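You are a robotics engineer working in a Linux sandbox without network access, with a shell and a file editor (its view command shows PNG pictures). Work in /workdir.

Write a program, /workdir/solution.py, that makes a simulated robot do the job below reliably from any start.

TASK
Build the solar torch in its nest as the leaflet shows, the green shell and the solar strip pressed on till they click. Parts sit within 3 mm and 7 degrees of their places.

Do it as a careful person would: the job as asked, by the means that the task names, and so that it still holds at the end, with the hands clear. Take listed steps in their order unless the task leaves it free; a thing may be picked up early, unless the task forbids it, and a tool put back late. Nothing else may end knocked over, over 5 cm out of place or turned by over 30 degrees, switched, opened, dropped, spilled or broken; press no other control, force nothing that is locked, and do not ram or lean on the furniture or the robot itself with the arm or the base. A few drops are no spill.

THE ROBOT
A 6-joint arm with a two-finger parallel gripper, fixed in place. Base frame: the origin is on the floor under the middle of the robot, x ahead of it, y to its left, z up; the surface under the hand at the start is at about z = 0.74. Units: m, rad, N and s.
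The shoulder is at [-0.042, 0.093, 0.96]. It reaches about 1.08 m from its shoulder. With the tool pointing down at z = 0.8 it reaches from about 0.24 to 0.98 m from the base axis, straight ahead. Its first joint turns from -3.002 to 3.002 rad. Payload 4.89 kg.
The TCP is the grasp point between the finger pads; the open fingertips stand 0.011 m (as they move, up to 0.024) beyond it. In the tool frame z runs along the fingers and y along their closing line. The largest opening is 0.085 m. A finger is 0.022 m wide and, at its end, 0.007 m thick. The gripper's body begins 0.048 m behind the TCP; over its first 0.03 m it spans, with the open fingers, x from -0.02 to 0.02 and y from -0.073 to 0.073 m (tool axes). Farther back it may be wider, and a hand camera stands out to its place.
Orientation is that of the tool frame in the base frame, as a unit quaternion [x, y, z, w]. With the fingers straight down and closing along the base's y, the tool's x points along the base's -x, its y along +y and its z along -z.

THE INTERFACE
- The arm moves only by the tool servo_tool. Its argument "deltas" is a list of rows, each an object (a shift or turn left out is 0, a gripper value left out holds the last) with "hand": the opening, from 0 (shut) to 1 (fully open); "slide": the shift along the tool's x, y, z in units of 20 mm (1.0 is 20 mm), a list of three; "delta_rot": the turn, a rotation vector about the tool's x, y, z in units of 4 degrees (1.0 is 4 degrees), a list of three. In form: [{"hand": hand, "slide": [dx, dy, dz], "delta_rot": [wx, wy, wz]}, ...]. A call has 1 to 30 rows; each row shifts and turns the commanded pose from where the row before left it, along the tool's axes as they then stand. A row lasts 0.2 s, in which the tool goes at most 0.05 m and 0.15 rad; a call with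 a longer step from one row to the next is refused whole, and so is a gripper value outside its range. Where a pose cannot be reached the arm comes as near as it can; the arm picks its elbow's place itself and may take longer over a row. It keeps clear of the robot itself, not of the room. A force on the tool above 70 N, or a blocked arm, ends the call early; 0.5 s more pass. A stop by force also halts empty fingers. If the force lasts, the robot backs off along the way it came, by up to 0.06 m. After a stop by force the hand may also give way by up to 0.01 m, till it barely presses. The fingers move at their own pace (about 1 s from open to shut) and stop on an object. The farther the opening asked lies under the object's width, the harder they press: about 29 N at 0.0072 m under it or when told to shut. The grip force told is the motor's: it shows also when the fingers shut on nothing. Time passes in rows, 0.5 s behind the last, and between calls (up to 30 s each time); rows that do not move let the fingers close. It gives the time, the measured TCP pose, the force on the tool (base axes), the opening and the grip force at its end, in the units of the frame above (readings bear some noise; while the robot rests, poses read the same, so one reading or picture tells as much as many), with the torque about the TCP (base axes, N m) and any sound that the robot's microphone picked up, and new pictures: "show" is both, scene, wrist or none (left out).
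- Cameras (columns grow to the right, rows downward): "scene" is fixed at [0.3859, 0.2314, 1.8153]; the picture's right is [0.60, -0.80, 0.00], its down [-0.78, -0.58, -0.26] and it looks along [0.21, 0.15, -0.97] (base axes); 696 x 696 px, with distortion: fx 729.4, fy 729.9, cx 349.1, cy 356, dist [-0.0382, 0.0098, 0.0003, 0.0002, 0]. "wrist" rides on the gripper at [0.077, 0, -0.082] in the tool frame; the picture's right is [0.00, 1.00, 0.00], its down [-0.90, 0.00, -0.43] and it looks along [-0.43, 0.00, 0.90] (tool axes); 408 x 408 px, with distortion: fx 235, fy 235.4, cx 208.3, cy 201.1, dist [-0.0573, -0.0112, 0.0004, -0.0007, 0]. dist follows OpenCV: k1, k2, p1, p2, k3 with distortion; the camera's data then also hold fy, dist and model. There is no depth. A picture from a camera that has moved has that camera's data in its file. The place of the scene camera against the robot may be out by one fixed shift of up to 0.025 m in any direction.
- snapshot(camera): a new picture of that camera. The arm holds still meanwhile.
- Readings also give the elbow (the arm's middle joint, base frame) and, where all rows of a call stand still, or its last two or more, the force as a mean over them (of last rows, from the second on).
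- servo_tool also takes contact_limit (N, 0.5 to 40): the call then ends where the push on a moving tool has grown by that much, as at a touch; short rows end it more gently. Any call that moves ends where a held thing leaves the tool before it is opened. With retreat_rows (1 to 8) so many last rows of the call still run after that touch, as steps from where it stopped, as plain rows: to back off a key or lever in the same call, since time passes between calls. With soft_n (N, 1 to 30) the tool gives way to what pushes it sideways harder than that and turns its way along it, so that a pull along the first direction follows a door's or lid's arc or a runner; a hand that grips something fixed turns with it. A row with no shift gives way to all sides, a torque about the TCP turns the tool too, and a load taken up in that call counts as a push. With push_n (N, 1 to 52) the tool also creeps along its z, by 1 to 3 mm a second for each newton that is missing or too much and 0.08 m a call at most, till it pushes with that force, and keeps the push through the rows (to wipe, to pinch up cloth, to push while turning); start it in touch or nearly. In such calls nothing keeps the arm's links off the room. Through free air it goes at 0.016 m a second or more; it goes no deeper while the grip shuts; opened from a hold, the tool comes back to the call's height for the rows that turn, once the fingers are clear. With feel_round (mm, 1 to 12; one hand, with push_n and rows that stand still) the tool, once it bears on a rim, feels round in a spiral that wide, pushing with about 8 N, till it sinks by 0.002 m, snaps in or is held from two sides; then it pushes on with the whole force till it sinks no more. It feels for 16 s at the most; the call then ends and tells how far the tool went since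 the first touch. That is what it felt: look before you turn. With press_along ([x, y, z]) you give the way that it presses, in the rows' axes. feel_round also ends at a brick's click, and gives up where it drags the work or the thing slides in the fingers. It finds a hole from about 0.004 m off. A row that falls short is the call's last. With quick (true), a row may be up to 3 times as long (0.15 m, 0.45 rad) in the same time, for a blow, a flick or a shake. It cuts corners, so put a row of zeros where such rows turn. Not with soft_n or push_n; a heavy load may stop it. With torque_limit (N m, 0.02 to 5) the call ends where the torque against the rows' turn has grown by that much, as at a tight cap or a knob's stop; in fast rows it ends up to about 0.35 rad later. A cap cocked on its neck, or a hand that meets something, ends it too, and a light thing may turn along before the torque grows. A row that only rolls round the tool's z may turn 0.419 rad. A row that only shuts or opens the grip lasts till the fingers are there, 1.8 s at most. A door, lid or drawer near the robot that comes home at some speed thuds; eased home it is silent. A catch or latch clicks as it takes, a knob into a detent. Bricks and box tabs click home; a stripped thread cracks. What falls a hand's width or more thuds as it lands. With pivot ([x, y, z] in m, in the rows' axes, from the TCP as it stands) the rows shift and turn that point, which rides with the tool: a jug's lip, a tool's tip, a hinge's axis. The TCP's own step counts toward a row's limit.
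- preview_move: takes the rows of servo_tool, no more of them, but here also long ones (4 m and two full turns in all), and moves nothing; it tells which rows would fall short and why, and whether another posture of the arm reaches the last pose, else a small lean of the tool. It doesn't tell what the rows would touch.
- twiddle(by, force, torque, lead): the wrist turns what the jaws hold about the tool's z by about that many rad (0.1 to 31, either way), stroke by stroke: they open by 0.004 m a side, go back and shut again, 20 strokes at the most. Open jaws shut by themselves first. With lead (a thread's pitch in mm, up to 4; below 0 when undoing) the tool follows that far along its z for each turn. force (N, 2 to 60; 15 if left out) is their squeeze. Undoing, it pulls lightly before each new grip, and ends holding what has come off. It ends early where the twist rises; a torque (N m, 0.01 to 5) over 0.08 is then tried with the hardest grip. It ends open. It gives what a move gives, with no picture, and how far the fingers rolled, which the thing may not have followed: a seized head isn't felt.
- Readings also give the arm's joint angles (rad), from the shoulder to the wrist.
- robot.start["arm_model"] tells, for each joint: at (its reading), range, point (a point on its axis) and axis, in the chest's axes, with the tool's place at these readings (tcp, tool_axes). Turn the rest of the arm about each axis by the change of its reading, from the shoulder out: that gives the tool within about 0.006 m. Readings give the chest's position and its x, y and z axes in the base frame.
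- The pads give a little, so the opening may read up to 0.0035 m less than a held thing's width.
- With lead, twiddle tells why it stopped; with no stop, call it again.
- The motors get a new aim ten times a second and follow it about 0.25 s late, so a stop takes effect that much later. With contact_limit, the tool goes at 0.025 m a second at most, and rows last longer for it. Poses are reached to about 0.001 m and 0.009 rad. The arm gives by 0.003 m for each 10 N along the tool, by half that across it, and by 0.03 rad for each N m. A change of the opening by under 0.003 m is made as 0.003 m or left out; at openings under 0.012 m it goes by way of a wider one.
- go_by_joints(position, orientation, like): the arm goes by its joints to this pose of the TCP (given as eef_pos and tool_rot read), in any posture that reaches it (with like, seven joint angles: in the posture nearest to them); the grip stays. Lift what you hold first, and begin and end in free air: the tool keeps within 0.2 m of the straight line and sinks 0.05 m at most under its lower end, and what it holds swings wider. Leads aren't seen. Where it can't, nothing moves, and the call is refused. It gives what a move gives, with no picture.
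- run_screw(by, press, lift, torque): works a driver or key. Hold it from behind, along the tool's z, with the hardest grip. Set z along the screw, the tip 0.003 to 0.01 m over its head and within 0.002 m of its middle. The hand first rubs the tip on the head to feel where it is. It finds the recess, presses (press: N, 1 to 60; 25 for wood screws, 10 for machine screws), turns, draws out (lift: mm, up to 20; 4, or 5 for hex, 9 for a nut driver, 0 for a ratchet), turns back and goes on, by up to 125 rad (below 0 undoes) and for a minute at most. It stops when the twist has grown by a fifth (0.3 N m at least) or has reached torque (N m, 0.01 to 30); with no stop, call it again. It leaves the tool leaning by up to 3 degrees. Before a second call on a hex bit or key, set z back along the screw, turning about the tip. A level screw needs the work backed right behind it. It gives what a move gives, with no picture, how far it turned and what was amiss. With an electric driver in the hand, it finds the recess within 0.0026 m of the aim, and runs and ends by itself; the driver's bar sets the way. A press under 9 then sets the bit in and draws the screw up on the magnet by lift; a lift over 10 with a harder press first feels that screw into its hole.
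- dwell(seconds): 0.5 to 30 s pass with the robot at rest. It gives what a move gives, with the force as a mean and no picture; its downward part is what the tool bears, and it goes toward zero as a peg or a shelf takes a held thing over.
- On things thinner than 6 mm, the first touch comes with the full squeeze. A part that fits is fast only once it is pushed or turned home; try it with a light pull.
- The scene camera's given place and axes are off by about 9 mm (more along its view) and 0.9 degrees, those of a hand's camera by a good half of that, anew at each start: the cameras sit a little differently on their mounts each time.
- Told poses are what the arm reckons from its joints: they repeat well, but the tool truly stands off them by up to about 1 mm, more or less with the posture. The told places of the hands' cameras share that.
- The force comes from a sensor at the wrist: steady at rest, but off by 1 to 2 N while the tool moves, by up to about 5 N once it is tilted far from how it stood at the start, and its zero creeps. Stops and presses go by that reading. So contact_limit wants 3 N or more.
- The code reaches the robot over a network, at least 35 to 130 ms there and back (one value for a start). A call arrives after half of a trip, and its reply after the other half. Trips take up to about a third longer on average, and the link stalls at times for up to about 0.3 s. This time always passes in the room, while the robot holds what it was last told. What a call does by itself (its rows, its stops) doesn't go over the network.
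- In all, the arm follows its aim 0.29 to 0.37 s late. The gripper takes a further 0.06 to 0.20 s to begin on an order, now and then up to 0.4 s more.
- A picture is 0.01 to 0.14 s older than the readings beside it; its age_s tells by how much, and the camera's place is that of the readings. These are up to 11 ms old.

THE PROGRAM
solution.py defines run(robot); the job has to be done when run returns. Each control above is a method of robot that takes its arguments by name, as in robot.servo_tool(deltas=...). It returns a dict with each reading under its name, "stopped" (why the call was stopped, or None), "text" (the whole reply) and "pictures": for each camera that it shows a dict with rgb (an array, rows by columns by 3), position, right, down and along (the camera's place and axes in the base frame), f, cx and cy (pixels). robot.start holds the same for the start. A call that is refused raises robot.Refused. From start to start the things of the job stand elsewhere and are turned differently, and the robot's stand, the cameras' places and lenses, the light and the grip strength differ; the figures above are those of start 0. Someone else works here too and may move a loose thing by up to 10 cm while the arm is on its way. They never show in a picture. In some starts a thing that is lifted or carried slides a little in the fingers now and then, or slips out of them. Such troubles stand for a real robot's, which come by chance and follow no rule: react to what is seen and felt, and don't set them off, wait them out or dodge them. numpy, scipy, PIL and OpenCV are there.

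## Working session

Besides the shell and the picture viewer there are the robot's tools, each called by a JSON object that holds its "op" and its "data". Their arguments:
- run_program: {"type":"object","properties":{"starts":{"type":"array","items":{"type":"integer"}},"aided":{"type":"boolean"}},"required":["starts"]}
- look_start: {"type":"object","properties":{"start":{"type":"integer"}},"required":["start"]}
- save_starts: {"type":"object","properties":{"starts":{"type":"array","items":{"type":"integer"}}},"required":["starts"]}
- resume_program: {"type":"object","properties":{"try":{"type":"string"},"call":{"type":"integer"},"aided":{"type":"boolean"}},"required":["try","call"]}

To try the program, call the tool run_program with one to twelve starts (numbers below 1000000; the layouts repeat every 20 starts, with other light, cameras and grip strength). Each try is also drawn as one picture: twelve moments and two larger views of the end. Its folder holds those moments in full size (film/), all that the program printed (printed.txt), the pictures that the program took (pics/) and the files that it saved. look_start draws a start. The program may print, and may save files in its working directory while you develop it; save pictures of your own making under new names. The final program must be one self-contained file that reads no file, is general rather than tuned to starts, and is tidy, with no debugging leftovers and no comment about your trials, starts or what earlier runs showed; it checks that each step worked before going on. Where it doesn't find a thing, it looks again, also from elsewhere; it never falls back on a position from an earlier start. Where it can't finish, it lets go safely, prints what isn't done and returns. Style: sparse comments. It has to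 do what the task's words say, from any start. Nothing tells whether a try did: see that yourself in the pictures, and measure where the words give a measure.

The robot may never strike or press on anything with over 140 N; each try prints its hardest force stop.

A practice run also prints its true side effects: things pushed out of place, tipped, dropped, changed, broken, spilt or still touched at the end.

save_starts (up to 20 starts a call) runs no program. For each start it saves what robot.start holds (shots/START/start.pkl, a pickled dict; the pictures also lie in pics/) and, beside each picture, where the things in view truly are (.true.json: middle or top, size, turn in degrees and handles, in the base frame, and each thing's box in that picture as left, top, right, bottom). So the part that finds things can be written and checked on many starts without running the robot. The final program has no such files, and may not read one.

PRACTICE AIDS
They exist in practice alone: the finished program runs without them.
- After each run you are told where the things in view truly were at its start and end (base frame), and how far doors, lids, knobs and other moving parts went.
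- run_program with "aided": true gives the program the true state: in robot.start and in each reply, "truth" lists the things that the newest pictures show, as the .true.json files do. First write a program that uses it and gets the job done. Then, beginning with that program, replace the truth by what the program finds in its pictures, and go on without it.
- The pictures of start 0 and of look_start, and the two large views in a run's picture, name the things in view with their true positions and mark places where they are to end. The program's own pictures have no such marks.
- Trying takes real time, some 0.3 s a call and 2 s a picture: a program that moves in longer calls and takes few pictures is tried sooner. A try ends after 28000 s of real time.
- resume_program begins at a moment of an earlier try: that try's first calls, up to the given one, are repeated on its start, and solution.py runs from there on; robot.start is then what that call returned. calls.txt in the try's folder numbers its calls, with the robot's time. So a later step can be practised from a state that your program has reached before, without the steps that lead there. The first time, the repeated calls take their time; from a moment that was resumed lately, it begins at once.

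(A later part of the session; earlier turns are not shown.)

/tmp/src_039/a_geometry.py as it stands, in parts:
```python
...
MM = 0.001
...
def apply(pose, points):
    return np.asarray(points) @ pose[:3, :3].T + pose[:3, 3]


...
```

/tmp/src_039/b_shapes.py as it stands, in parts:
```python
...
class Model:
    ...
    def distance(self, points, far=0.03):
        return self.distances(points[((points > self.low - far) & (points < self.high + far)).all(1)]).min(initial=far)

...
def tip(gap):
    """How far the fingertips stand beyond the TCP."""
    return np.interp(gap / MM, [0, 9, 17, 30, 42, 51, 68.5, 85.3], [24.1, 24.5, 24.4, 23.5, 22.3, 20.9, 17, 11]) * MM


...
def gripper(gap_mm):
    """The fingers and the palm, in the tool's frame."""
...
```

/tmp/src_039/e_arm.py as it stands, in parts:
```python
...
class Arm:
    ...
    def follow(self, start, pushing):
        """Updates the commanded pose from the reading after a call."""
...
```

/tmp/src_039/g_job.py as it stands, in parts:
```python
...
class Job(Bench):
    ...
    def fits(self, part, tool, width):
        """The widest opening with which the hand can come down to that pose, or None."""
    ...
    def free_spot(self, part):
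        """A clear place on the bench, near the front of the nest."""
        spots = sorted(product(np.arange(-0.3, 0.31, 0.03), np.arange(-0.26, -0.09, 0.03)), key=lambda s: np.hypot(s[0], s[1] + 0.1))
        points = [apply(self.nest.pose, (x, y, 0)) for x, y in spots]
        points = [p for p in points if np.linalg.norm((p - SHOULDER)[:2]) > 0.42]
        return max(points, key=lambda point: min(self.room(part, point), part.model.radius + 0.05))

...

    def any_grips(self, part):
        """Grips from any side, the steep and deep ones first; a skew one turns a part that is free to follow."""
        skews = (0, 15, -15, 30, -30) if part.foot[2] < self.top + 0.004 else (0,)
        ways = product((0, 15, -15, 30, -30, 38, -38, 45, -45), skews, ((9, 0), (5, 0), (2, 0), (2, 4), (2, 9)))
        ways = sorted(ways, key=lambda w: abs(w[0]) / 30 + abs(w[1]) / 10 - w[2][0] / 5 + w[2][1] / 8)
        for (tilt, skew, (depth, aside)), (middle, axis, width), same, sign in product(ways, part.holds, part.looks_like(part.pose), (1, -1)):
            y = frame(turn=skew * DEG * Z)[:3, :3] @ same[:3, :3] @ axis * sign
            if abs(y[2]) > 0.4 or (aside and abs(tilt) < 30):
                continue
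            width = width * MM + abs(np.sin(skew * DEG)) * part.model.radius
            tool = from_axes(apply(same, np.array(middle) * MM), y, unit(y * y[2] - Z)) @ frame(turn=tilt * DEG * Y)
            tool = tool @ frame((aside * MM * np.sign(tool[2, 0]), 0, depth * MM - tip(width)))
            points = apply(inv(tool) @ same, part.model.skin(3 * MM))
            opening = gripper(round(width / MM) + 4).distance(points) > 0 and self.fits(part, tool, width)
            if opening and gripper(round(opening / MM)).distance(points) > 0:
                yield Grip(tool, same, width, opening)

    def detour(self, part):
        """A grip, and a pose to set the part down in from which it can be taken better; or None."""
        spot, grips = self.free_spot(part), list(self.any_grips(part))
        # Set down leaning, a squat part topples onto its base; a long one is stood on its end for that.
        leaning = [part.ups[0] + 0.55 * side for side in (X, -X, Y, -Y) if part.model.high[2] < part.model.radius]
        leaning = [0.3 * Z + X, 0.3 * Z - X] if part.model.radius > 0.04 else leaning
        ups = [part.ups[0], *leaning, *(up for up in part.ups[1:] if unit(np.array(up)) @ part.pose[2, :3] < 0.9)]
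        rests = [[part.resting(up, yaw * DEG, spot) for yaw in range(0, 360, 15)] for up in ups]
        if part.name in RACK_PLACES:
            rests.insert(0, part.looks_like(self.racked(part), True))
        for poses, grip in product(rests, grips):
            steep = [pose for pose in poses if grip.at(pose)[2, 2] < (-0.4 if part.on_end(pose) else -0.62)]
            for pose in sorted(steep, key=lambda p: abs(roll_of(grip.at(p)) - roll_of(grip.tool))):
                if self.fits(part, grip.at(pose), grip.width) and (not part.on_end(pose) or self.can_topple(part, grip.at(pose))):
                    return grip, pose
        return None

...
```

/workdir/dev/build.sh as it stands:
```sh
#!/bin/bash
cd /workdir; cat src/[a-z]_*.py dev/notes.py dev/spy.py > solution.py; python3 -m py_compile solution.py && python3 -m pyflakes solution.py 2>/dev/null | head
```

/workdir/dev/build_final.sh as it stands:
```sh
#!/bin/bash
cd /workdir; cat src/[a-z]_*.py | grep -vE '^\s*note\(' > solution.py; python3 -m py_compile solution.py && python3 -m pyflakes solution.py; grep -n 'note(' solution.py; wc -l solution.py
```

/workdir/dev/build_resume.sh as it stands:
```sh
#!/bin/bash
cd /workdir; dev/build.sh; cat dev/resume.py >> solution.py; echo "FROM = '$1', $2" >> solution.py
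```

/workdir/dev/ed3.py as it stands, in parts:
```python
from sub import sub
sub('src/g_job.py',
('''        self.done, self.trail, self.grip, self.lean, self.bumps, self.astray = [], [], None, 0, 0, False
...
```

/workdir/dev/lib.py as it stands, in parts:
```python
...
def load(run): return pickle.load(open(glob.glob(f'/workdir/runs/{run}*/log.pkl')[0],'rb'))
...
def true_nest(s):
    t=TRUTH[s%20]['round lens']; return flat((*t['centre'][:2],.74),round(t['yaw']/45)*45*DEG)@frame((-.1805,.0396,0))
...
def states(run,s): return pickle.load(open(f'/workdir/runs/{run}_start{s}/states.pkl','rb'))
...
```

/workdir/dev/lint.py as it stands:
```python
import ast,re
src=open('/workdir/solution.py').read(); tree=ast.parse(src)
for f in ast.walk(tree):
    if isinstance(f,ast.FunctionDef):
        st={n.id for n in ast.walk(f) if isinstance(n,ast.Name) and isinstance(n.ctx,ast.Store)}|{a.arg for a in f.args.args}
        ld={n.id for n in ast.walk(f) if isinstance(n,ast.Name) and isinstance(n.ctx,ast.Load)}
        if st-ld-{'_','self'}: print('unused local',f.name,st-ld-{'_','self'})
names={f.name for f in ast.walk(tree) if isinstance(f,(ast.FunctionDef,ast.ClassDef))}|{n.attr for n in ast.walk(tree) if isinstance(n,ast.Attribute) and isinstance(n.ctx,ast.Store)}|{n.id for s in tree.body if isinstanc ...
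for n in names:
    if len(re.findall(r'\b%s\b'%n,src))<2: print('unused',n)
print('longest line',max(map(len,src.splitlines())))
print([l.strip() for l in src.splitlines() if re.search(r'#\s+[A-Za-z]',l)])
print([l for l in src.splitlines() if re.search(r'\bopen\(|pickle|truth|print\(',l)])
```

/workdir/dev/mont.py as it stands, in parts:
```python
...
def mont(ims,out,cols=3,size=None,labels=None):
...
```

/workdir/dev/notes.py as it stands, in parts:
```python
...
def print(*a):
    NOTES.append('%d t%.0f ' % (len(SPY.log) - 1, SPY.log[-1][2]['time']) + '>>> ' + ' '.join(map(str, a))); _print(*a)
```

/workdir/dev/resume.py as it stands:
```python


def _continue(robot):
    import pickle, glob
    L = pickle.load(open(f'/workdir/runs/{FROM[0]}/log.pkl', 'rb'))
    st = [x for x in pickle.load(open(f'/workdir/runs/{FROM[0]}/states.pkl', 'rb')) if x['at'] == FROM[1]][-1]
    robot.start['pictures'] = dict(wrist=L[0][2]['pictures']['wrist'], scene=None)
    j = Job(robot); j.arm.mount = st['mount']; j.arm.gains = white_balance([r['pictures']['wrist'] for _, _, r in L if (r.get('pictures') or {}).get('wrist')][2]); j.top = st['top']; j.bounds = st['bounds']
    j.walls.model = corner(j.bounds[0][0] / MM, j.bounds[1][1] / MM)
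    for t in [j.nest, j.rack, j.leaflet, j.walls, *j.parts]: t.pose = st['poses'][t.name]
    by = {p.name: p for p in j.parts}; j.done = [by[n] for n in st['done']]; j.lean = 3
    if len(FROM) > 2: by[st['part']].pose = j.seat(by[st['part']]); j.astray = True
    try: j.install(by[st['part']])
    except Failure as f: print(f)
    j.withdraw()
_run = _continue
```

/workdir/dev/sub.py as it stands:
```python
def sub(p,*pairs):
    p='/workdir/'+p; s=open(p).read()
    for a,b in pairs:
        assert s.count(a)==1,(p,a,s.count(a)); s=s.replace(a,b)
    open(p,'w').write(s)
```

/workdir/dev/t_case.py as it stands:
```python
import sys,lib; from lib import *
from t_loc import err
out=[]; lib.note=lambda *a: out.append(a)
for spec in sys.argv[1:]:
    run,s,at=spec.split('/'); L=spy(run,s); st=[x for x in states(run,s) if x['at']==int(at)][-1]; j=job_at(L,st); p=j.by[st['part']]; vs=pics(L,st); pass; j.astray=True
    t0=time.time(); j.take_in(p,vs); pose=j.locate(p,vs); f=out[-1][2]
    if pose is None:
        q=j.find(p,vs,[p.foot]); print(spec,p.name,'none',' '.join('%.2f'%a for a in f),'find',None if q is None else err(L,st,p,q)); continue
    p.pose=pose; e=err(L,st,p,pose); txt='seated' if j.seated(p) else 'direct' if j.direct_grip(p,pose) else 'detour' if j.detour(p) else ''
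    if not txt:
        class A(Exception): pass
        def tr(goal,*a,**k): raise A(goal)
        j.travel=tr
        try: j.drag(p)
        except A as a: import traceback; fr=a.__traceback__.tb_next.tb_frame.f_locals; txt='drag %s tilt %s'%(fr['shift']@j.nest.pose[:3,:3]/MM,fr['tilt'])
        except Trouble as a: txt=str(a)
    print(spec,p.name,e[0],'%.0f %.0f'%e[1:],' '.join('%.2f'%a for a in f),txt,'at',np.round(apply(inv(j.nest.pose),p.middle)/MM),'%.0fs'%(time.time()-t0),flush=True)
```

```bash
cd /workdir/dev && export OMP_NUM_THREADS=1 OPENBLAS_NUM_THREADS=1 && cat sub.py && cd /workdir && python - <<'EOF'
import sys; sys.path.insert(0,'dev')
from sub import sub
sub('src/g_job.py',
('''    def any_grips(self, part):
        """Grips from any side, the steep and deep ones first; a skew one turns a part that is free to follow."""
''','''    def any_grips(self, part, depths=((9, 0), (5, 0), (2, 0), (2, 4), (2, 9))):
        """Grips from any side, the steep and deep ones first; a skew one turns a part that is free to follow."""
'''),
('skews, ((9, 0), (5, 0), (2, 0), (2, 4), (2, 9)))','skews, depths)'),
('''            opening = gripper(round(width / MM) + 4).distance(points) > 0 and self.fits(part, tool, width)
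''','''            caught = points[(np.abs(points[:, 0]) < 9 * MM) & (points[:, 2] < tip(width) - 4 * MM), 1]
            if depth < 0 and caught.max(initial=0) - caught.min(initial=0) < width - MM:
                continue
            opening = gripper(round(width / MM) + 4).distance(points) > 0 and self.fits(part, tool, width)
'''),
('''        spot, grips = self.free_spot(part), list(self.any_grips(part))
''','''        spot, grips = self.free_spot(part), list(self.any_grips(part)) or list(self.any_grips(part, ((-2, 0), (-5, 0))))
'''))
EOF
cd dev; python t_case.py 039/159/41 039/159/49 039/159/84; python - <<'EOF'
from lib import *
print([(s['at'],s['part']) for s in states('039','159') if s.get('kind','inspect')=='inspect'][:60])
print(states('039','159')[0].keys())
EOF
```

```text
def sub(p,*pairs):
    p='/workdir/'+p; s=open(p).read()
    for a,b in pairs:
        assert s.count(a)==1,(p,a,s.count(a)); s=s.replace(a,b)
    open(p,'w').write(s)
039/159/41 pin block [-0.49  0.04  0.52] 2 0 0.19 0.23 0.21 0.32 0.31 0.30 0.77 0.77 0.77 0.77 drag [  0.02 -50.     0.01] tilt 0 at [-49.  -1.  46.] 51s
039/159/49 pin block [-3.76 -0.44 -4.46] 165 -54 0.00 0.00 0.62 0.60 0.57 detour at [-54.   1.  41.] 37s
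039/159/84 pin block [-0.89  0.09  0.41] -2 1 0.00 0.00 0.85 0.85 0.85 0.85 detour at [-40.  -2.  44.] 38s
[(14, 'lower shell'), (16, 'lower shell'), (20, 'lower shell'), (27, 'lower shell'), (29, 'pin block'), (31, 'pin block'), (41, 'pin block'), (49, 'pin block'), (57, 'pin block'), (65, 'pin block'), (74, 'pin block'), (76, 'pin block'), (84, 'pin block'), (92, 'pin block'), (100, 'pin block'), (108, 'pin block'), (116, 'pin block'), (124, 'pin block'), (132, 'pin block'), (140, 'pin block'), (148, 'pin block'), (156, 'pin block'), (164, 'pin block'), (172, 'pin block'), (180, 'pin block'), (188, 'pin block'), (196, 'pin block'), (204, 'pin block'), (212, 'pin block'), (220, 'pin block'), (228, 'pin block')]
dict_keys(['tag', 'part', 'at', 'mount', 'top', 'bounds', 'done', 'in_hand', 'poses'])
```

```bash
cd /workdir && dev/build_resume.sh 039_start159 41 && tail -3 solution.py
```

```text
    j.withdraw()
_run = _continue
FROM = '039_start159', 41
```

{"op": "resume_program", "data": {"try": "039_start159", "call": 41, "aided": true}}

```text
start 159: the program ran to its end; ended at 456 s after 67 calls; force stops 0; side effects: none; picture: runs/040_start159/film.png
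truly, at the start (base frame, m): lower shell middle [0.668, 0.078, 0.75], turned -112.0 degrees; charging pin block middle [0.737, -0.194, 0.751], turned -119.0 degrees; torch battery middle [0.729, -0.361, 0.751], turned 2.0 degrees; circuit board middle [0.51, -0.274, 0.747], turned -100.0 degrees; switch block middle [0.518, -0.065, 0.75], turned -90.0 degrees; lamp cup middle [0.548, -0.453, 0.771], turned 180.0 degrees; round lens middle [0.548, -0.39, 0.771], turned -90.0 degrees; upper shell middle [0.419, -0.218, 0.754], turned 108.0 degrees; solar strip middle [0.547, -0.556, 0.76], turned -89.0 degrees; leaflet middle [0.877, -0.21, 0.873], turned -90.0 degrees
truly, at the end (base frame, m): lower shell middle [0.588, -0.21, 0.767], turned -90.0 degrees; charging pin block middle [0.589, -0.141, 0.778], turned -90.0 degrees; torch battery middle [0.729, -0.361, 0.751], turned 2.0 degrees; circuit board middle [0.51, -0.274, 0.747], turned -100.0 degrees; switch block middle [0.518, -0.065, 0.75], turned -90.0 degrees; lamp cup middle [0.548, -0.453, 0.771], turned 180.0 degrees; round lens middle [0.548, -0.39, 0.771], turned -90.0 degrees; upper shell middle [0.419, -0.218, 0.754], turned 108.0 degrees; solar strip middle [0.547, -0.556, 0.76], turned -89.0 degrees; leaflet middle [0.877, -0.21, 0.873], turned -90.0 degrees
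```

```bash
cd /workdir && cut -c1-200 runs/040_start159/printed.txt | head -70
```

```text
(no output)
```

```bash
cd /workdir && ls runs/040_start159; cat dev/notes.py; cut -c1-200 runs/040_start159/notes.txt 2>/dev/null | head -70
```

```text
calls.txt
film
film.png
log.pkl
notes.txt
pics
printed.txt
solution.py
states.pkl


_NAMES={'lower shell':'lower shell','pin block':'charging pin block','battery':'torch battery','circuit board':'circuit board','switch':'switch block','lamp cup':'lamp cup','lens':'round lens','green shell':'upper shell','solar strip':'solar strip','leaflet':'leaflet'}
def _fmt(a):
    if isinstance(a, Thing): return a.name
    if isinstance(a, (float, np.floating)): return '%.2f' % a if abs(a) > .8 or a == 0 else ('%.3f' % a).rstrip('0')[:5]
    if isinstance(a, (list, tuple, np.ndarray)): return '[' + ' '.join(_fmt(x) for x in a) + ']'
    return str(a)
NOTES, STATES = [], []
def note(*a):
    import sys
    log = SPY.log
    if a[0] == 'state':
        job = sys._getframe(1).f_locals['self']
        STATES.append(dict(tag=a[1], part=a[2].name, at=len(log) - 1, mount=job.arm.mount.copy(), top=job.top, bounds=job.bounds, done=[p.name for p in job.done], in_hand=job.in_hand,
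                           poses={t.name: t.pose for t in [job.nest, job.rack, job.leaflet, job.walls, *job.parts]}))
        return
    if a[0] in ('truth', 'find'):
        part = a[1]; job = sys._getframe(1).f_locals['self']
        pose = part.pose if part.pose is not None else (job.arm.pose @ job.in_hand if job.held is part else None)
        if a[0] == 'find': pose = best(sys._getframe(1).f_locals['found'])[1]
        ts = [t for _, _, r in log[-(1 if a[0] == 'truth' else 12):] for t in r.get('truth') or [] if t['name'] == _NAMES.get(part.name)]
        if ts and pose is not None:
            t = ts[-1]; R = flat(Z, yaw_of(pose))[:3, :3]
            a = a + ('err', (apply(pose, part.model.middle) - t['centre']) @ R / MM, 'yaw %.0f' % ((yaw_of(pose) / DEG - t['yaw'] + 180) % 360 - 180), 'tilt %.0f/%s' % (np.arccos(min(pose[2, 2], 1)) / DEG, t['tilt']))
        elif a[0] == 'truth': return
    NOTES.append('%d t%.0f ' % (len(log) - 1, log[-1][2]['time']) + ' '.join(_fmt(x) for x in a))
_print = print
def print(*a):
    NOTES.append('%d t%.0f ' % (len(SPY.log) - 1, SPY.log[-1][2]['time']) + '>>> ' + ' '.join(map(str, a))); _print(*a)
2 t171 torch [0.508 0.694 0.766 0.765] [-0.24 0.467 0.274] [2.32 0.083 0.038]
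2 t171 locate pin block [0.253 0.194 0.222 0.345 0.323 0.315 0.312 0.792 0.79 0.79 0.79]
2 t171 truth pin block err [-0.37 0.272 0.88] yaw -1 tilt 115/115
2 t171 off seat pin block [21.07 -1.58 7.81] [25.90 115.03 -42.43]
5 t207 drag pin block [-50.00 0. 0.00] 0 [0.212 -0.25 9.84]
10 t221 locate pin block [0.00 0.00 0.64 0.64]
10 t221 truth pin block err [-0.32 2.82 0.105] yaw 3 tilt 111/115
10 t221 off seat pin block [21.25 -3.09 7.10] [-33.89 115.25 53.07]
13 t259 drag pin block [-43.30 -25.00 0.00] 0 [0.286 -0.08 1.42]
18 t273 torch [0.82 0.83 0.54 0.514] [-0.47 -0.89 0.26] [2.75 0.045 -0.61]
18 t273 locate pin block [0.278 0.285 0.269 0.00 0.00 0.84 0.84 0.84 0.84]
18 t273 truth pin block err [-4.34 0.238 -6.93] yaw -177 tilt 117/117
18 t273 off seat pin block [16.62 -0.44 0.00] [127.62 -21.35 68.96]
21 t310 drag pin block [43.30 -25.00 0.00] 0 [0.104 -0.02 8.82]
26 t324 torch [0.561 0.555 0.82 0.82] [-0.48 1.34 -0.01] [-3.13 0.066 -0.12]
26 t324 locate pin block [0.253 0.274 0.268 0.00 0.00 0.84 0.84 0.84 0.84]
26 t324 truth pin block err [-4.42 0.065 -5.80] yaw 176 tilt 115/113
26 t324 off seat pin block [16.54 -0.46 1.35] [128.82 -26.51 68.48]
26 t324 detour pin block [-0.28 0.196 -0.94] 0.026 [1.00 0.00 0.00]
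28 t361 hover pin block 0.685 0.675 [0.193 -0.22 0.208]
30 t365 gripped pin block 25.90 [-0.28 -0.00 -0.61] 35.00
32 t369 in hand pin block 0.574 0.574
32 t369 slid [-0.00 0.001 0.189] [0. 0.062 0.]
32 t369 truth pin block err [-0.12 -0.06 -7.55] yaw -21 tilt 90/88
34 t372 down pin block [0 0] -2.28 -2.50 [-1.03 -0.36 2.04] False
39 t384 locate pin block [0.86 0.726 0.653]
39 t384 truth pin block err [-0.39 0.718 -0.17] yaw -91 tilt 90/90
39 t384 off seat pin block [189.28 -227.43 -38.72] [36.95 86.38 -32.48]
39 t384 detour pin block [0.494 0.506 -0.70] 0.026 [0.00 0.00 1.00]
41 t394 hover pin block 0.742 0.729 [-0.00 -0.28 -0.02]
43 t398 gripped pin block 25.90 [0.83 0.00 -0.97] 40.00
45 t405 in hand pin block 0.578 0.669
45 t405 slid [0.714 -0.00 0.95] [0. 3.75 -0.00]
45 t405 truth pin block err [-1.14 0.165 0.637] yaw -0 tilt 4/0
47 t408 down pin block [0 0] 0.93 -2.50 [-0.96 0.162 -0.31] True
52 t420 locate pin block [0.94 0.88 0.515]
52 t420 truth pin block err [0.454 0.075 -0.00] yaw 0 tilt 1/0
52 t420 off seat pin block [190.79 -229.55 -38.67] [3.29 2.07 -59.60]
54 t428 hover pin block 0.783 0.85 [-0.15 0.298 -0.01]
56 t431 gripped pin block 25.90 [-0.55 -0.00 0.091] 40.00
58 t436 in hand pin block 0.658 0.698
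58 t436 slid [-0.81 -0.15 0.059] [0.001 -2.98 -0.]
58 t436 truth pin block err [-0.34 0.123 0.128] yaw -0 tilt 4/3
60 t439 down pin block [0 0] 3.26 3.25 [0.58 -0.04 -3.24] False
65 t452 torch [0.58 0.589 0.793 0.789] [0.351 1.03 0.041] [-3.07 0.061 0.085]
65 t452 locate pin block [0.91 0.91 0.91]
65 t452 truth pin block err [0.245 -0.20 0.271] yaw -0 tilt 3/3
65 t452 off seat pin block [0.364 -0.17 0.404] [-0.02 -0.06 -0.40]
```

```bash
cd /workdir && dev/build_final.sh && python dev/lint.py && cp solution.py dev/final_040.py && grep -n '#' solution.py | head -60
```

```text
1727 solution.py
unused run
longest line 142
["# Mean and spread of each colour: log brightness against the table's, red - green, yellow - blue.", 'HIGH = 0.33  # over the top, above everything that stands on it', 'LOOSE = 0.033  # height of the tallest loose part', '# All views share this matrix, so the earlier ones are corrected too.', '# The lens would tip a cup further that rides on a rib.', '# The smooth shell fits nearly as well on the wrong flat, so the fits are blended.', '# The thin strip is only caught by fingertips that bear on what it lies on.', '# Set down leaning, a squat part topples onto its base; a long one is stood on its end for that.', "# The corners of tilted fingers meet the bench's top early.", '# A drop is felt late, so the part may lie anywhere back along its way.']
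['                print(f"{name}: {trouble}")', '            print(f"Stopped: {error}.")', '    print("Not fitted: " + ", ".join(left) if left else "The torch is built.")']
20:# ---------------------------------------------------------------- poses
74:# ---------------------------------------------------------------- shapes
339:# ---------------------------------------------------------------- things
452:# ---------------------------------------------------------------- vision
454:# Mean and spread of each colour: log brightness against the table's, red - green, yellow - blue.
906:# ---------------------------------------------------------------- arm
1070:# ---------------------------------------------------------------- finding things and moving among them
1075:    HIGH = 0.33  # over the top, above everything that stands on it
1076:    LOOSE = 0.033  # height of the tallest loose part
1202:        # All views share this matrix, so the earlier ones are corrected too.
1252:# ---------------------------------------------------------------- the job
1290:        # The lens would tip a cup further that rides on a rib.
1310:    # ---- looking
1322:            # The smooth shell fits nearly as well on the wrong flat, so the fits are blended.
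1402:    # ---- choosing grips
1429:                    # The thin strip is only caught by fingertips that bear on what it lies on.
1473:        # Set down leaning, a squat part topples onto its base; a long one is stood on its end for that.
1487:    # ---- handling
1505:        # The corners of tilted fingers meet the bench's top early.
1645:                # A drop is felt late, so the part may lie anywhere back along its way.
python3.13: No module named pyflakes
```

{"op": "run_program", "data": {"starts": [170,171,172,173,174,175,176,177,178,179,180,181]}}

```text
start 170: the program ran to its end; ended at 492 s after 168 calls; force stops 0; side effects: none; picture: runs/041_start170/film.png
truly, at the start (base frame, m): lower shell middle [0.515, 0.247, 0.75], turned -33.0 degrees; charging pin block middle [0.917, 0.084, 0.751], turned -47.0 degrees; torch battery middle [0.823, 0.122, 0.751], turned 160.0 degrees; circuit board middle [0.77, 0.24, 0.747], turned -28.0 degrees; switch block middle [0.631, 0.12, 0.75], turned 63.0 degrees; lamp cup middle [0.814, 0.032, 0.771], turned -135.0 degrees; round lens middle [0.769, 0.077, 0.771], turned -45.0 degrees; upper shell middle [0.649, 0.381, 0.754], turned 127.0 degrees; solar strip middle [0.879, -0.034, 0.76], turned -42.0 degrees
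truly, at the end (base frame, m): lower shell middle [0.67, 0.231, 0.767], turned -45.0 degrees; upper shell middle [0.67, 0.231, 0.794], turned -45.0 degrees; solar strip middle [0.662, 0.239, 0.798], turned -45.0 degrees; leaflet middle [0.845, 0.469, 0.873], turned -47.0 degrees
The torch is built.

start 171: the program ran to its end; ended at 494 s after 168 calls; force stops 0; side effects: none; picture: runs/041_start171/film.png
truly, at the start (base frame, m): lower shell middle [0.45, 0.548, 0.75], turned -51.0 degrees; charging pin block middle [0.99, 0.118, 0.751], turned 139.0 degrees; torch battery middle [0.6, 0.255, 0.751], turned -6.0 degrees; circuit board middle [0.785, -0.009, 0.747], turned 77.0 degrees; switch block middle [0.434, 0.456, 0.75], turned 119.0 degrees; lamp cup middle [0.779, 0.138, 0.771], turned -135.0 degrees; round lens middle [0.734, 0.183, 0.771], turned -45.0 degrees; upper shell middle [0.513, 0.705, 0.754], turned -32.0 degrees; solar strip middle [0.85, 0.065, 0.76], turned -41.0 degrees
truly, at the end (base frame, m): lower shell middle [0.636, 0.338, 0.767], turned -45.0 degrees; upper shell middle [0.635, 0.337, 0.794], turned -45.0 degrees; solar strip middle [0.627, 0.345, 0.798], turned -45.0 degrees; leaflet middle [0.749, 0.465, 0.873], turned -44.0 degrees
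The torch is built.

start 172: the program ran to its end; ended at 475 s after 165 calls; force stops 0; side effects: none; picture: runs/041_start172/film.png
truly, at the start (base frame, m): lower shell middle [0.35, 0.441, 0.75], turned -16.0 degrees; charging pin block middle [0.726, -0.058, 0.751], turned -40.0 degrees; torch battery middle [0.56, 0.167, 0.751], turned -38.0 degrees; circuit board middle [0.898, -0.025, 0.747], turned -80.0 degrees; switch block middle [0.651, 0.385, 0.75], turned 18.0 degrees; lamp cup middle [0.743, 0.103, 0.771], turned -135.0 degrees; round lens middle [0.699, 0.147, 0.771], turned -45.0 degrees; upper shell middle [0.446, 0.606, 0.754], turned -119.0 degrees; solar strip middle [0.812, 0.034, 0.76], turned -45.0 degrees
truly, at the end (base frame, m): lower shell middle [0.599, 0.301, 0.767], turned -45.0 degrees; upper shell middle [0.599, 0.301, 0.794], turned -45.0 degrees; solar strip middle [0.591, 0.31, 0.798], turned -45.0 degrees; leaflet middle [0.823, 0.475, 0.873], turned -46.0 degrees
The torch is built.

start 173: the program ran to its end; ended at 498 s after 173 calls; force stops 0; side effects: none; picture: runs/041_start173/film.png
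truly, at the start (base frame, m): lower shell middle [0.013, 0.549, 0.75], turned -2.0 degrees; charging pin block middle [0.126, 0.67, 0.751], turned 14.0 degrees; torch battery middle [0.463, 0.403, 0.751], turned 67.0 degrees; circuit board middle [0.14, 0.38, 0.747], turned -105.0 degrees; switch block middle [0.167, 0.659, 0.75], turned 103.0 degrees; lamp cup middle [0.453, 0.498, 0.771], turned -90.0 degrees; round lens middle [0.39, 0.498, 0.771], turned 0.0 degrees; upper shell middle [-0.112, 0.687, 0.754], turned -122.0 degrees; solar strip middle [0.55, 0.498, 0.76], turned 0.0 degrees
truly, at the end (base frame, m): lower shell middle [0.21, 0.537, 0.767], turned 0.0 degrees; upper shell middle [0.21, 0.537, 0.794], turned -1.0 degrees; solar strip middle [0.199, 0.537, 0.798], turned 0.0 degrees; leaflet middle [0.228, 0.819, 0.873], turned 1.0 degrees
pin block: it has been moved
The torch is built.

start 174: the program ran to its end; ended at 535 s after 184 calls; force stops 0; side effects: none; picture: runs/041_start174/film.png
truly, at the start (base frame, m): lower shell middle [0.085, 0.465, 0.75], turned 12.0 degrees; charging pin block middle [0.477, 0.651, 0.751], turned 140.0 degrees; torch battery middle [0.582, 0.819, 0.751], turned -113.0 degrees; circuit board middle [0.674, 0.618, 0.747], turned -14.0 degrees; switch block middle [0.254, 0.663, 0.75], turned 177.0 degrees; lamp cup middle [0.503, 0.548, 0.771], turned -90.0 degrees; round lens middle [0.44, 0.548, 0.771], turned 0.0 degrees; upper shell middle [-0.044, 0.603, 0.754], turned -27.0 degrees; solar strip middle [0.6, 0.548, 0.76], turned 0.0 degrees
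truly, at the end (base frame, m): upper shell middle [0.26, 0.587, 0.794], turned 0.0 degrees; solar strip middle [0.248, 0.588, 0.798], turned 0.0 degrees; leaflet middle [0.271, 0.854, 0.873], turned 4.0 degrees
The torch is built.

start 175: the program ran to its end; ended at 523 s after 180 calls; force stops 0; side effects: none; picture: runs/041_start175/film.png
truly, at the start (base frame, m): lower shell middle [0.503, -0.023, 0.75], turned -104.0 degrees; charging pin block middle [0.718, -0.652, 0.751], turned -144.0 degrees; torch battery middle [0.615, -0.701, 0.751], turned -6.0 degrees; circuit board middle [0.451, -0.457, 0.747], turned 14.0 degrees; switch block middle [0.711, -0.223, 0.75], turned -4.0 degrees; lamp cup middle [0.548, -0.553, 0.771], turned 180.0 degrees; round lens middle [0.548, -0.49, 0.771], turned -90.0 degrees; upper shell middle [0.617, 0.026, 0.754], turned -78.0 degrees; solar strip middle [0.548, -0.647, 0.76], turned -95.0 degrees
truly, at the end (base frame, m): lower shell middle [0.587, -0.311, 0.767], turned -90.0 degrees; upper shell middle [0.587, -0.311, 0.794], turned -90.0 degrees; solar strip middle [0.587, -0.299, 0.798], turned -90.0 degrees; leaflet middle [0.872, -0.239, 0.873], turned -88.0 degrees
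The torch is built.

start 176: the program ran to its end; ended at 509 s after 178 calls; force stops 0; side effects: none; picture: runs/041_start176/film.png
truly, at the start (base frame, m): lower shell middle [0.421, 0.292, 0.75], turned -48.0 degrees; charging pin block middle [0.777, -0.119, 0.751], turned -155.0 degrees; torch battery middle [0.61, 0.117, 0.751], turned -116.0 degrees; circuit board middle [0.715, 0.003, 0.747], turned 18.0 degrees; switch block middle [0.542, 0.338, 0.75], turned 147.0 degrees; lamp cup middle [0.814, 0.032, 0.771], turned -135.0 degrees; round lens middle [0.769, 0.076, 0.771], turned -45.0 degrees; upper shell middle [0.44, 0.489, 0.754], turned 144.0 degrees; solar strip middle [0.88, -0.041, 0.76], turned -43.0 degrees
truly, at the end (base frame, m): lower shell middle [0.671, 0.233, 0.767], turned -45.0 degrees; round lens middle [0.726, 0.178, 0.779], turned -128.0 degrees; upper shell middle [0.672, 0.233, 0.794], turned -45.0 degrees; solar strip middle [0.664, 0.242, 0.798], turned -45.0 degrees; leaflet middle [0.897, 0.321, 0.873], turned -28.0 degrees
green shell: stopped in row 15: the held thing left the tool; the commanded pose is now the measured one
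The torch is built.

start 177: the program ran to its end; ended at 478 s after 166 calls; force stops 0; side effects: none; picture: runs/041_start177/film.png
truly, at the start (base frame, m): lower shell middle [0.412, 0.371, 0.75], turned -51.0 degrees; charging pin block middle [0.723, 0.318, 0.751], turned 110.0 degrees; torch battery middle [0.465, 0.229, 0.751], turned -21.0 degrees; circuit board middle [0.868, 0.188, 0.747], turned 175.0 degrees; switch block middle [0.571, 0.445, 0.75], turned -72.0 degrees; lamp cup middle [0.743, 0.103, 0.771], turned -135.0 degrees; round lens middle [0.699, 0.147, 0.771], turned -45.0 degrees; upper shell middle [0.482, 0.506, 0.754], turned 63.0 degrees; solar strip middle [0.812, 0.034, 0.76], turned -45.0 degrees
truly, at the end (base frame, m): lower shell middle [0.599, 0.302, 0.767], turned -45.0 degrees; round lens middle [0.654, 0.246, 0.779], turned -34.0 degrees; upper shell middle [0.599, 0.301, 0.794], turned -45.0 degrees; solar strip middle [0.591, 0.309, 0.798], turned -45.0 degrees; leaflet middle [0.812, 0.49, 0.873], turned -46.0 degrees
The torch is built.

start 178: the program ran to its end; ended at 478 s after 169 calls; force stops 0; side effects: none; picture: runs/041_start178/film.png
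truly, at the start (base frame, m): lower shell middle [0.13, 0.457, 0.75], turned -4.0 degrees; charging pin block middle [0.529, 0.387, 0.751], turned 129.0 degrees; torch battery middle [0.275, 0.452, 0.751], turned 35.0 degrees; circuit board middle [0.547, 0.612, 0.747], turned 141.0 degrees; switch block middle [0.132, 0.563, 0.75], turned -30.0 degrees; lamp cup middle [0.553, 0.548, 0.771], turned -90.0 degrees; round lens middle [0.49, 0.548, 0.771], turned 0.0 degrees; upper shell middle [-0.006, 0.63, 0.754], turned -76.0 degrees; solar strip middle [0.65, 0.548, 0.76], turned 0.0 degrees; leaflet middle [0.413, 0.765, 0.873], turned -1.0 degrees
truly, at the end (base frame, m): lower shell middle [0.31, 0.588, 0.767], turned 0.0 degrees; round lens middle [0.388, 0.588, 0.779], turned -7.0 degrees; upper shell middle [0.31, 0.588, 0.794], turned 0.0 degrees; solar strip middle [0.298, 0.588, 0.798], turned 0.0 degrees; leaflet middle [0.413, 0.765, 0.873], turned -1.0 degrees
The torch is built.

start 179: the program ran to its end; ended at 484 s after 167 calls; force stops 0; side effects: none; picture: runs/041_start179/film.png
truly, at the start (base frame, m): lower shell middle [0.668, 0.078, 0.75], turned -112.0 degrees; charging pin block middle [0.737, -0.194, 0.751], turned -119.0 degrees; torch battery middle [0.729, -0.361, 0.751], turned 2.0 degrees; circuit board middle [0.51, -0.274, 0.747], turned -100.0 degrees; switch block middle [0.518, -0.065, 0.75], turned -90.0 degrees; lamp cup middle [0.548, -0.453, 0.771], turned 180.0 degrees; round lens middle [0.548, -0.39, 0.771], turned -90.0 degrees; upper shell middle [0.419, -0.218, 0.754], turned 108.0 degrees; solar strip middle [0.547, -0.556, 0.76], turned -89.0 degrees
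truly, at the end (base frame, m): lower shell middle [0.587, -0.211, 0.767], turned -90.0 degrees; upper shell middle [0.588, -0.211, 0.794], turned -90.0 degrees; solar strip middle [0.588, -0.199, 0.798], turned -90.0 degrees; leaflet middle [0.877, -0.21, 0.873], turned -90.0 degrees
The torch is built.

start 180: the program ran to its end; ended at 530 s after 171 calls; force stops 0; side effects: none; picture: runs/041_start180/film.png
truly, at the start (base frame, m): lower shell middle [0.568, 0.514, 0.75], turned -34.0 degrees; charging pin block middle [0.792, 0.212, 0.751], turned 149.0 degrees; torch battery middle [0.726, 0.336, 0.751], turned 118.0 degrees; circuit board middle [0.721, 0.454, 0.747], turned 61.0 degrees; switch block middle [0.661, 0.409, 0.75], turned -132.0 degrees; lamp cup middle [0.743, 0.173, 0.771], turned -135.0 degrees; round lens middle [0.699, 0.218, 0.771], turned -45.0 degrees; upper shell middle [0.506, 0.736, 0.754], turned 87.0 degrees; solar strip middle [0.818, 0.103, 0.76], turned -45.0 degrees
truly, at the end (base frame, m): upper shell middle [0.6, 0.373, 0.794], turned -45.0 degrees; solar strip middle [0.591, 0.381, 0.798], turned -45.0 degrees; leaflet middle [0.867, 0.519, 0.873], turned -44.0 degrees
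switch: it has been moved
The torch is built.

start 181: the program ran to its end; ended at 586 s after 178 calls; force stops 0; side effects: none; picture: runs/041_start181/film.png
truly, at the start (base frame, m): lower shell middle [0.534, 0.526, 0.75], turned -58.0 degrees; charging pin block middle [0.756, 0.413, 0.751], turned -110.0 degrees; torch battery middle [0.724, 0.119, 0.751], turned 115.0 degrees; circuit board middle [0.827, 0.283, 0.747], turned -18.0 degrees; switch block middle [0.603, 0.304, 0.75], turned 65.0 degrees; lamp cup middle [0.814, 0.173, 0.771], turned -135.0 degrees; round lens middle [0.769, 0.218, 0.771], turned -45.0 degrees; upper shell middle [0.485, 0.351, 0.754], turned -63.0 degrees; solar strip middle [0.882, 0.105, 0.76], turned -45.0 degrees
truly, at the end (base frame, m): lower shell middle [0.67, 0.373, 0.767], turned -45.0 degrees; round lens middle [0.724, 0.317, 0.779], turned -111.0 degrees; upper shell middle [0.67, 0.373, 0.794], turned -45.0 degrees; solar strip middle [0.662, 0.381, 0.798], turned -45.0 degrees; leaflet middle [0.87, 0.576, 0.873], turned -44.0 degrees
battery: the fingers did not close on it
The torch is built.
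```

```bash
cd /workdir && ls runs/041_start170 runs/041_start170/pics | head -100 | tr '\n' ' ' && head -5 runs/041_start170/calls.txt | cut -c1-250 && cat dev/t_old.py && cat dev/mont.py
```

```text
runs/041_start170: calls.txt film film.png pics printed.txt solution.py  runs/041_start170/pics: 000_scene.json 000_scene.png 000_wrist.json 000_wrist.png 001_wrist.json 001_wrist.png 003_wrist.json 003_wrist.png 005_wrist.json 005_wrist.png 007_wrist.json 007_wrist.png 008_wrist.json 008_wrist.png 010_wrist.json 010_wrist.png 011_wrist.json 011_wrist.png 013_wrist.json 013_wrist.png 014_wrist.json 014_wrist.png 016_wrist.json 016_wrist.png 017_wrist.json 017_wrist.png 019_wrist.json 019_wrist.png 021_wrist.json 021_wrist.png 023_wrist.json 023_wrist.png 026_wrist.json 026_wrist.png 031_wrist.json 031_wrist.png 039_wrist.json 039_wrist.png 041_wrist.json 041_wrist.png 042_wrist.json 042_wrist.png 044_wrist.json 044_wrist.png 047_wrist.json 047_wrist.png 052_wrist.json 052_wrist.png 059_wrist.json 059_wrist.png 060_wrist.json 060_wrist.png 062_wrist.json 062_wrist.png 063_wrist.json 063_wrist.png 066_wrist.json 066_wrist.png 071_wrist.json 071_wrist.png 078_wrist.json 078_wrist.png 080_wrist.json 080_wrist.png 081_wrist.json 081_wrist.png 082_wrist.json 082_wrist.png 085_wrist.json 085_wrist.png 090_wrist.json 090_wrist.png 097_wrist.json 097_wrist.png 098_wrist.json 098_wrist.png 099_wrist.json 099_wrist.png 101_wrist.json 101_wrist.png 103_wrist.json 103_wrist.png 108_wrist.json 108_wrist.png 114_wrist.json 114_wrist.png 116_wrist.json 116_wrist.png 117_wrist.json 117_wrist.png 118_wrist.json 1 1.2 s servo_tool
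2 3.4 s servo_tool
3 6.6 s servo_tool
4 14.0 s servo_tool
5 17.8 s servo_tool
from lib import *
import sys
run,a,b=sys.argv[1],int(sys.argv[2]),int(sys.argv[3])
fs=[f for f in sorted(glob.glob(f'/workdir/runs/{run}/pics/*_wrist.png')) if a<=int(f.split('/')[-1][:3])<=b][:12]
ims=[cv2.putText(cv2.resize((255*(cv2.imread(f)/255.)**.7).astype(np.uint8),(490,490)),f.split('/')[-1][:3],(5,25),0,.8,(0,0,255),2) for f in fs]
while len(ims)%4: ims.append(ims[0]*0)
cv2.imwrite('/tmp/see.png',np.vstack([np.hstack(ims[i:i+4]) for i in range(0,len(ims),4)]))
import sys,cv2,numpy as np
def mont(ims,out,cols=3,size=None,labels=None):
    if size: ims=[cv2.resize(i,(size,int(size*i.shape[0]/i.shape[1])),interpolation=cv2.INTER_CUBIC) for i in ims]
    ims=[i.copy() for i in ims]
    if labels:
        for i,l in zip(ims,labels): cv2.putText(i,str(l),(4,16),cv2.FONT_HERSHEY_SIMPLEX,.5,(0,255,255),1)
    H=max(i.shape[0] for i in ims);W=max(i.shape[1] for i in ims)
    ims=[cv2.copyMakeBorder(i,0,H-i.shape[0],0,W-i.shape[1],cv2.BORDER_CONSTANT) for i in ims]
    while len(ims)%cols: ims.append(np.zeros_like(ims[0]))
    cv2.imwrite(out,np.vstack([np.hstack(ims[i:i+cols]) for i in range(0,len(ims),cols)]))
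if __name__=='__main__':
    f=sys.argv[4:]
    mont([cv2.imread(x) for x in f],sys.argv[1],int(sys.argv[2]),int(sys.argv[3]),[x.split('/')[-1] for x in f])
```

View /workdir/runs/041_start176/film.png

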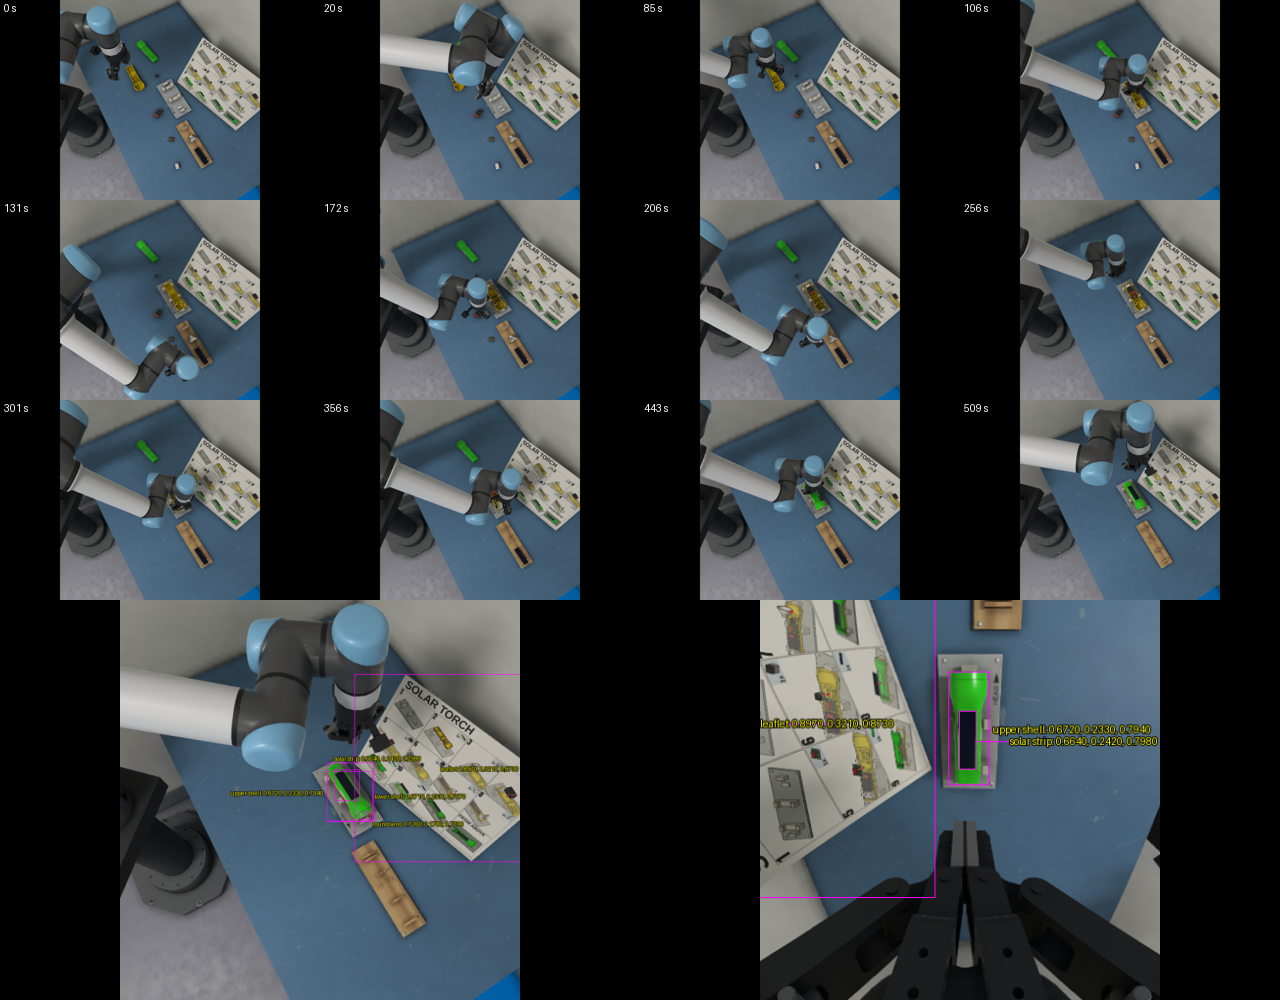

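```bash
cd /workdir/dev && export OMP_NUM_THREADS=1 OPENBLAS_NUM_THREADS=1 && cat ../runs/041_start170/pics/116_wrist.json && cat > t_open.py <<'EOF'
import sys; from lib import *
run=sys.argv[1]; ims=[]; labels=[]
for d in sorted(glob.glob(f'/workdir/runs/{run}_start*')):
    s=int(d.split('start')[-1]); N=true_nest(s); keep=None
    for f in sorted(glob.glob(d+'/pics/*_wrist.png')):
        c=json.load(open(f[:-3]+'json')); im=cv2.imread(f)
        R=np.array([c['right'],c['down'],c['along']]); e=np.array(c['position'])
        q=R@(apply(N,(0,0,.04))-e)
        if q[2]<.12 or q[2]>.3 or np.hypot(q[0],q[1])/q[2]>.15: continue
        u,v=np.meshgrid(np.linspace(-.1,.1,760),np.linspace(.036,-.036,274))
        P=(apply(N,np.c_[u.ravel(),v.ravel(),np.full(u.size,.04)])-e)@R.T
        K=np.array([[c.get('fx',c.get('f')),0,c['cx']],[0,c['fy'],c['cy']],[0,0,1]])
        px=cv2.projectPoints(P,np.zeros(3),np.zeros(3),K,np.array(c['dist']))[0].reshape(*u.shape,2).astype(np.float32)
        o=cv2.remap(im,px,None,cv2.INTER_CUBIC); h=cv2.cvtColor(o,cv2.COLOR_BGR2HSV)
        green=((h[...,0]>45)&(h[...,0]<75)&(h[...,1]>120)).mean()
        if green<.12: keep=(255*(o/255.)**.75).astype(np.uint8),f.split('/')[-1][:3]
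    ims.append(keep[0]); labels.append(f'{s}/{keep[1]}')
mont(ims,'/tmp/see.png',2,None,labels)
EOF
python t_open.py 041
```

```text
{"position": [0.6334, 0.2381, 0.9164], "right": [0.4486, 0.8937, -0.0031], "down": [0.8072, -0.4037, 0.4308], "along": [0.3837, -0.1958, -0.9024], "f": 235.0, "cx": 208.3, "cy": 201.1, "fy": 235.4, "dist": [-0.0573, -0.0112, 0.0004, -0.0007, 0], "model": "radial", "age_s": 0.109}
```

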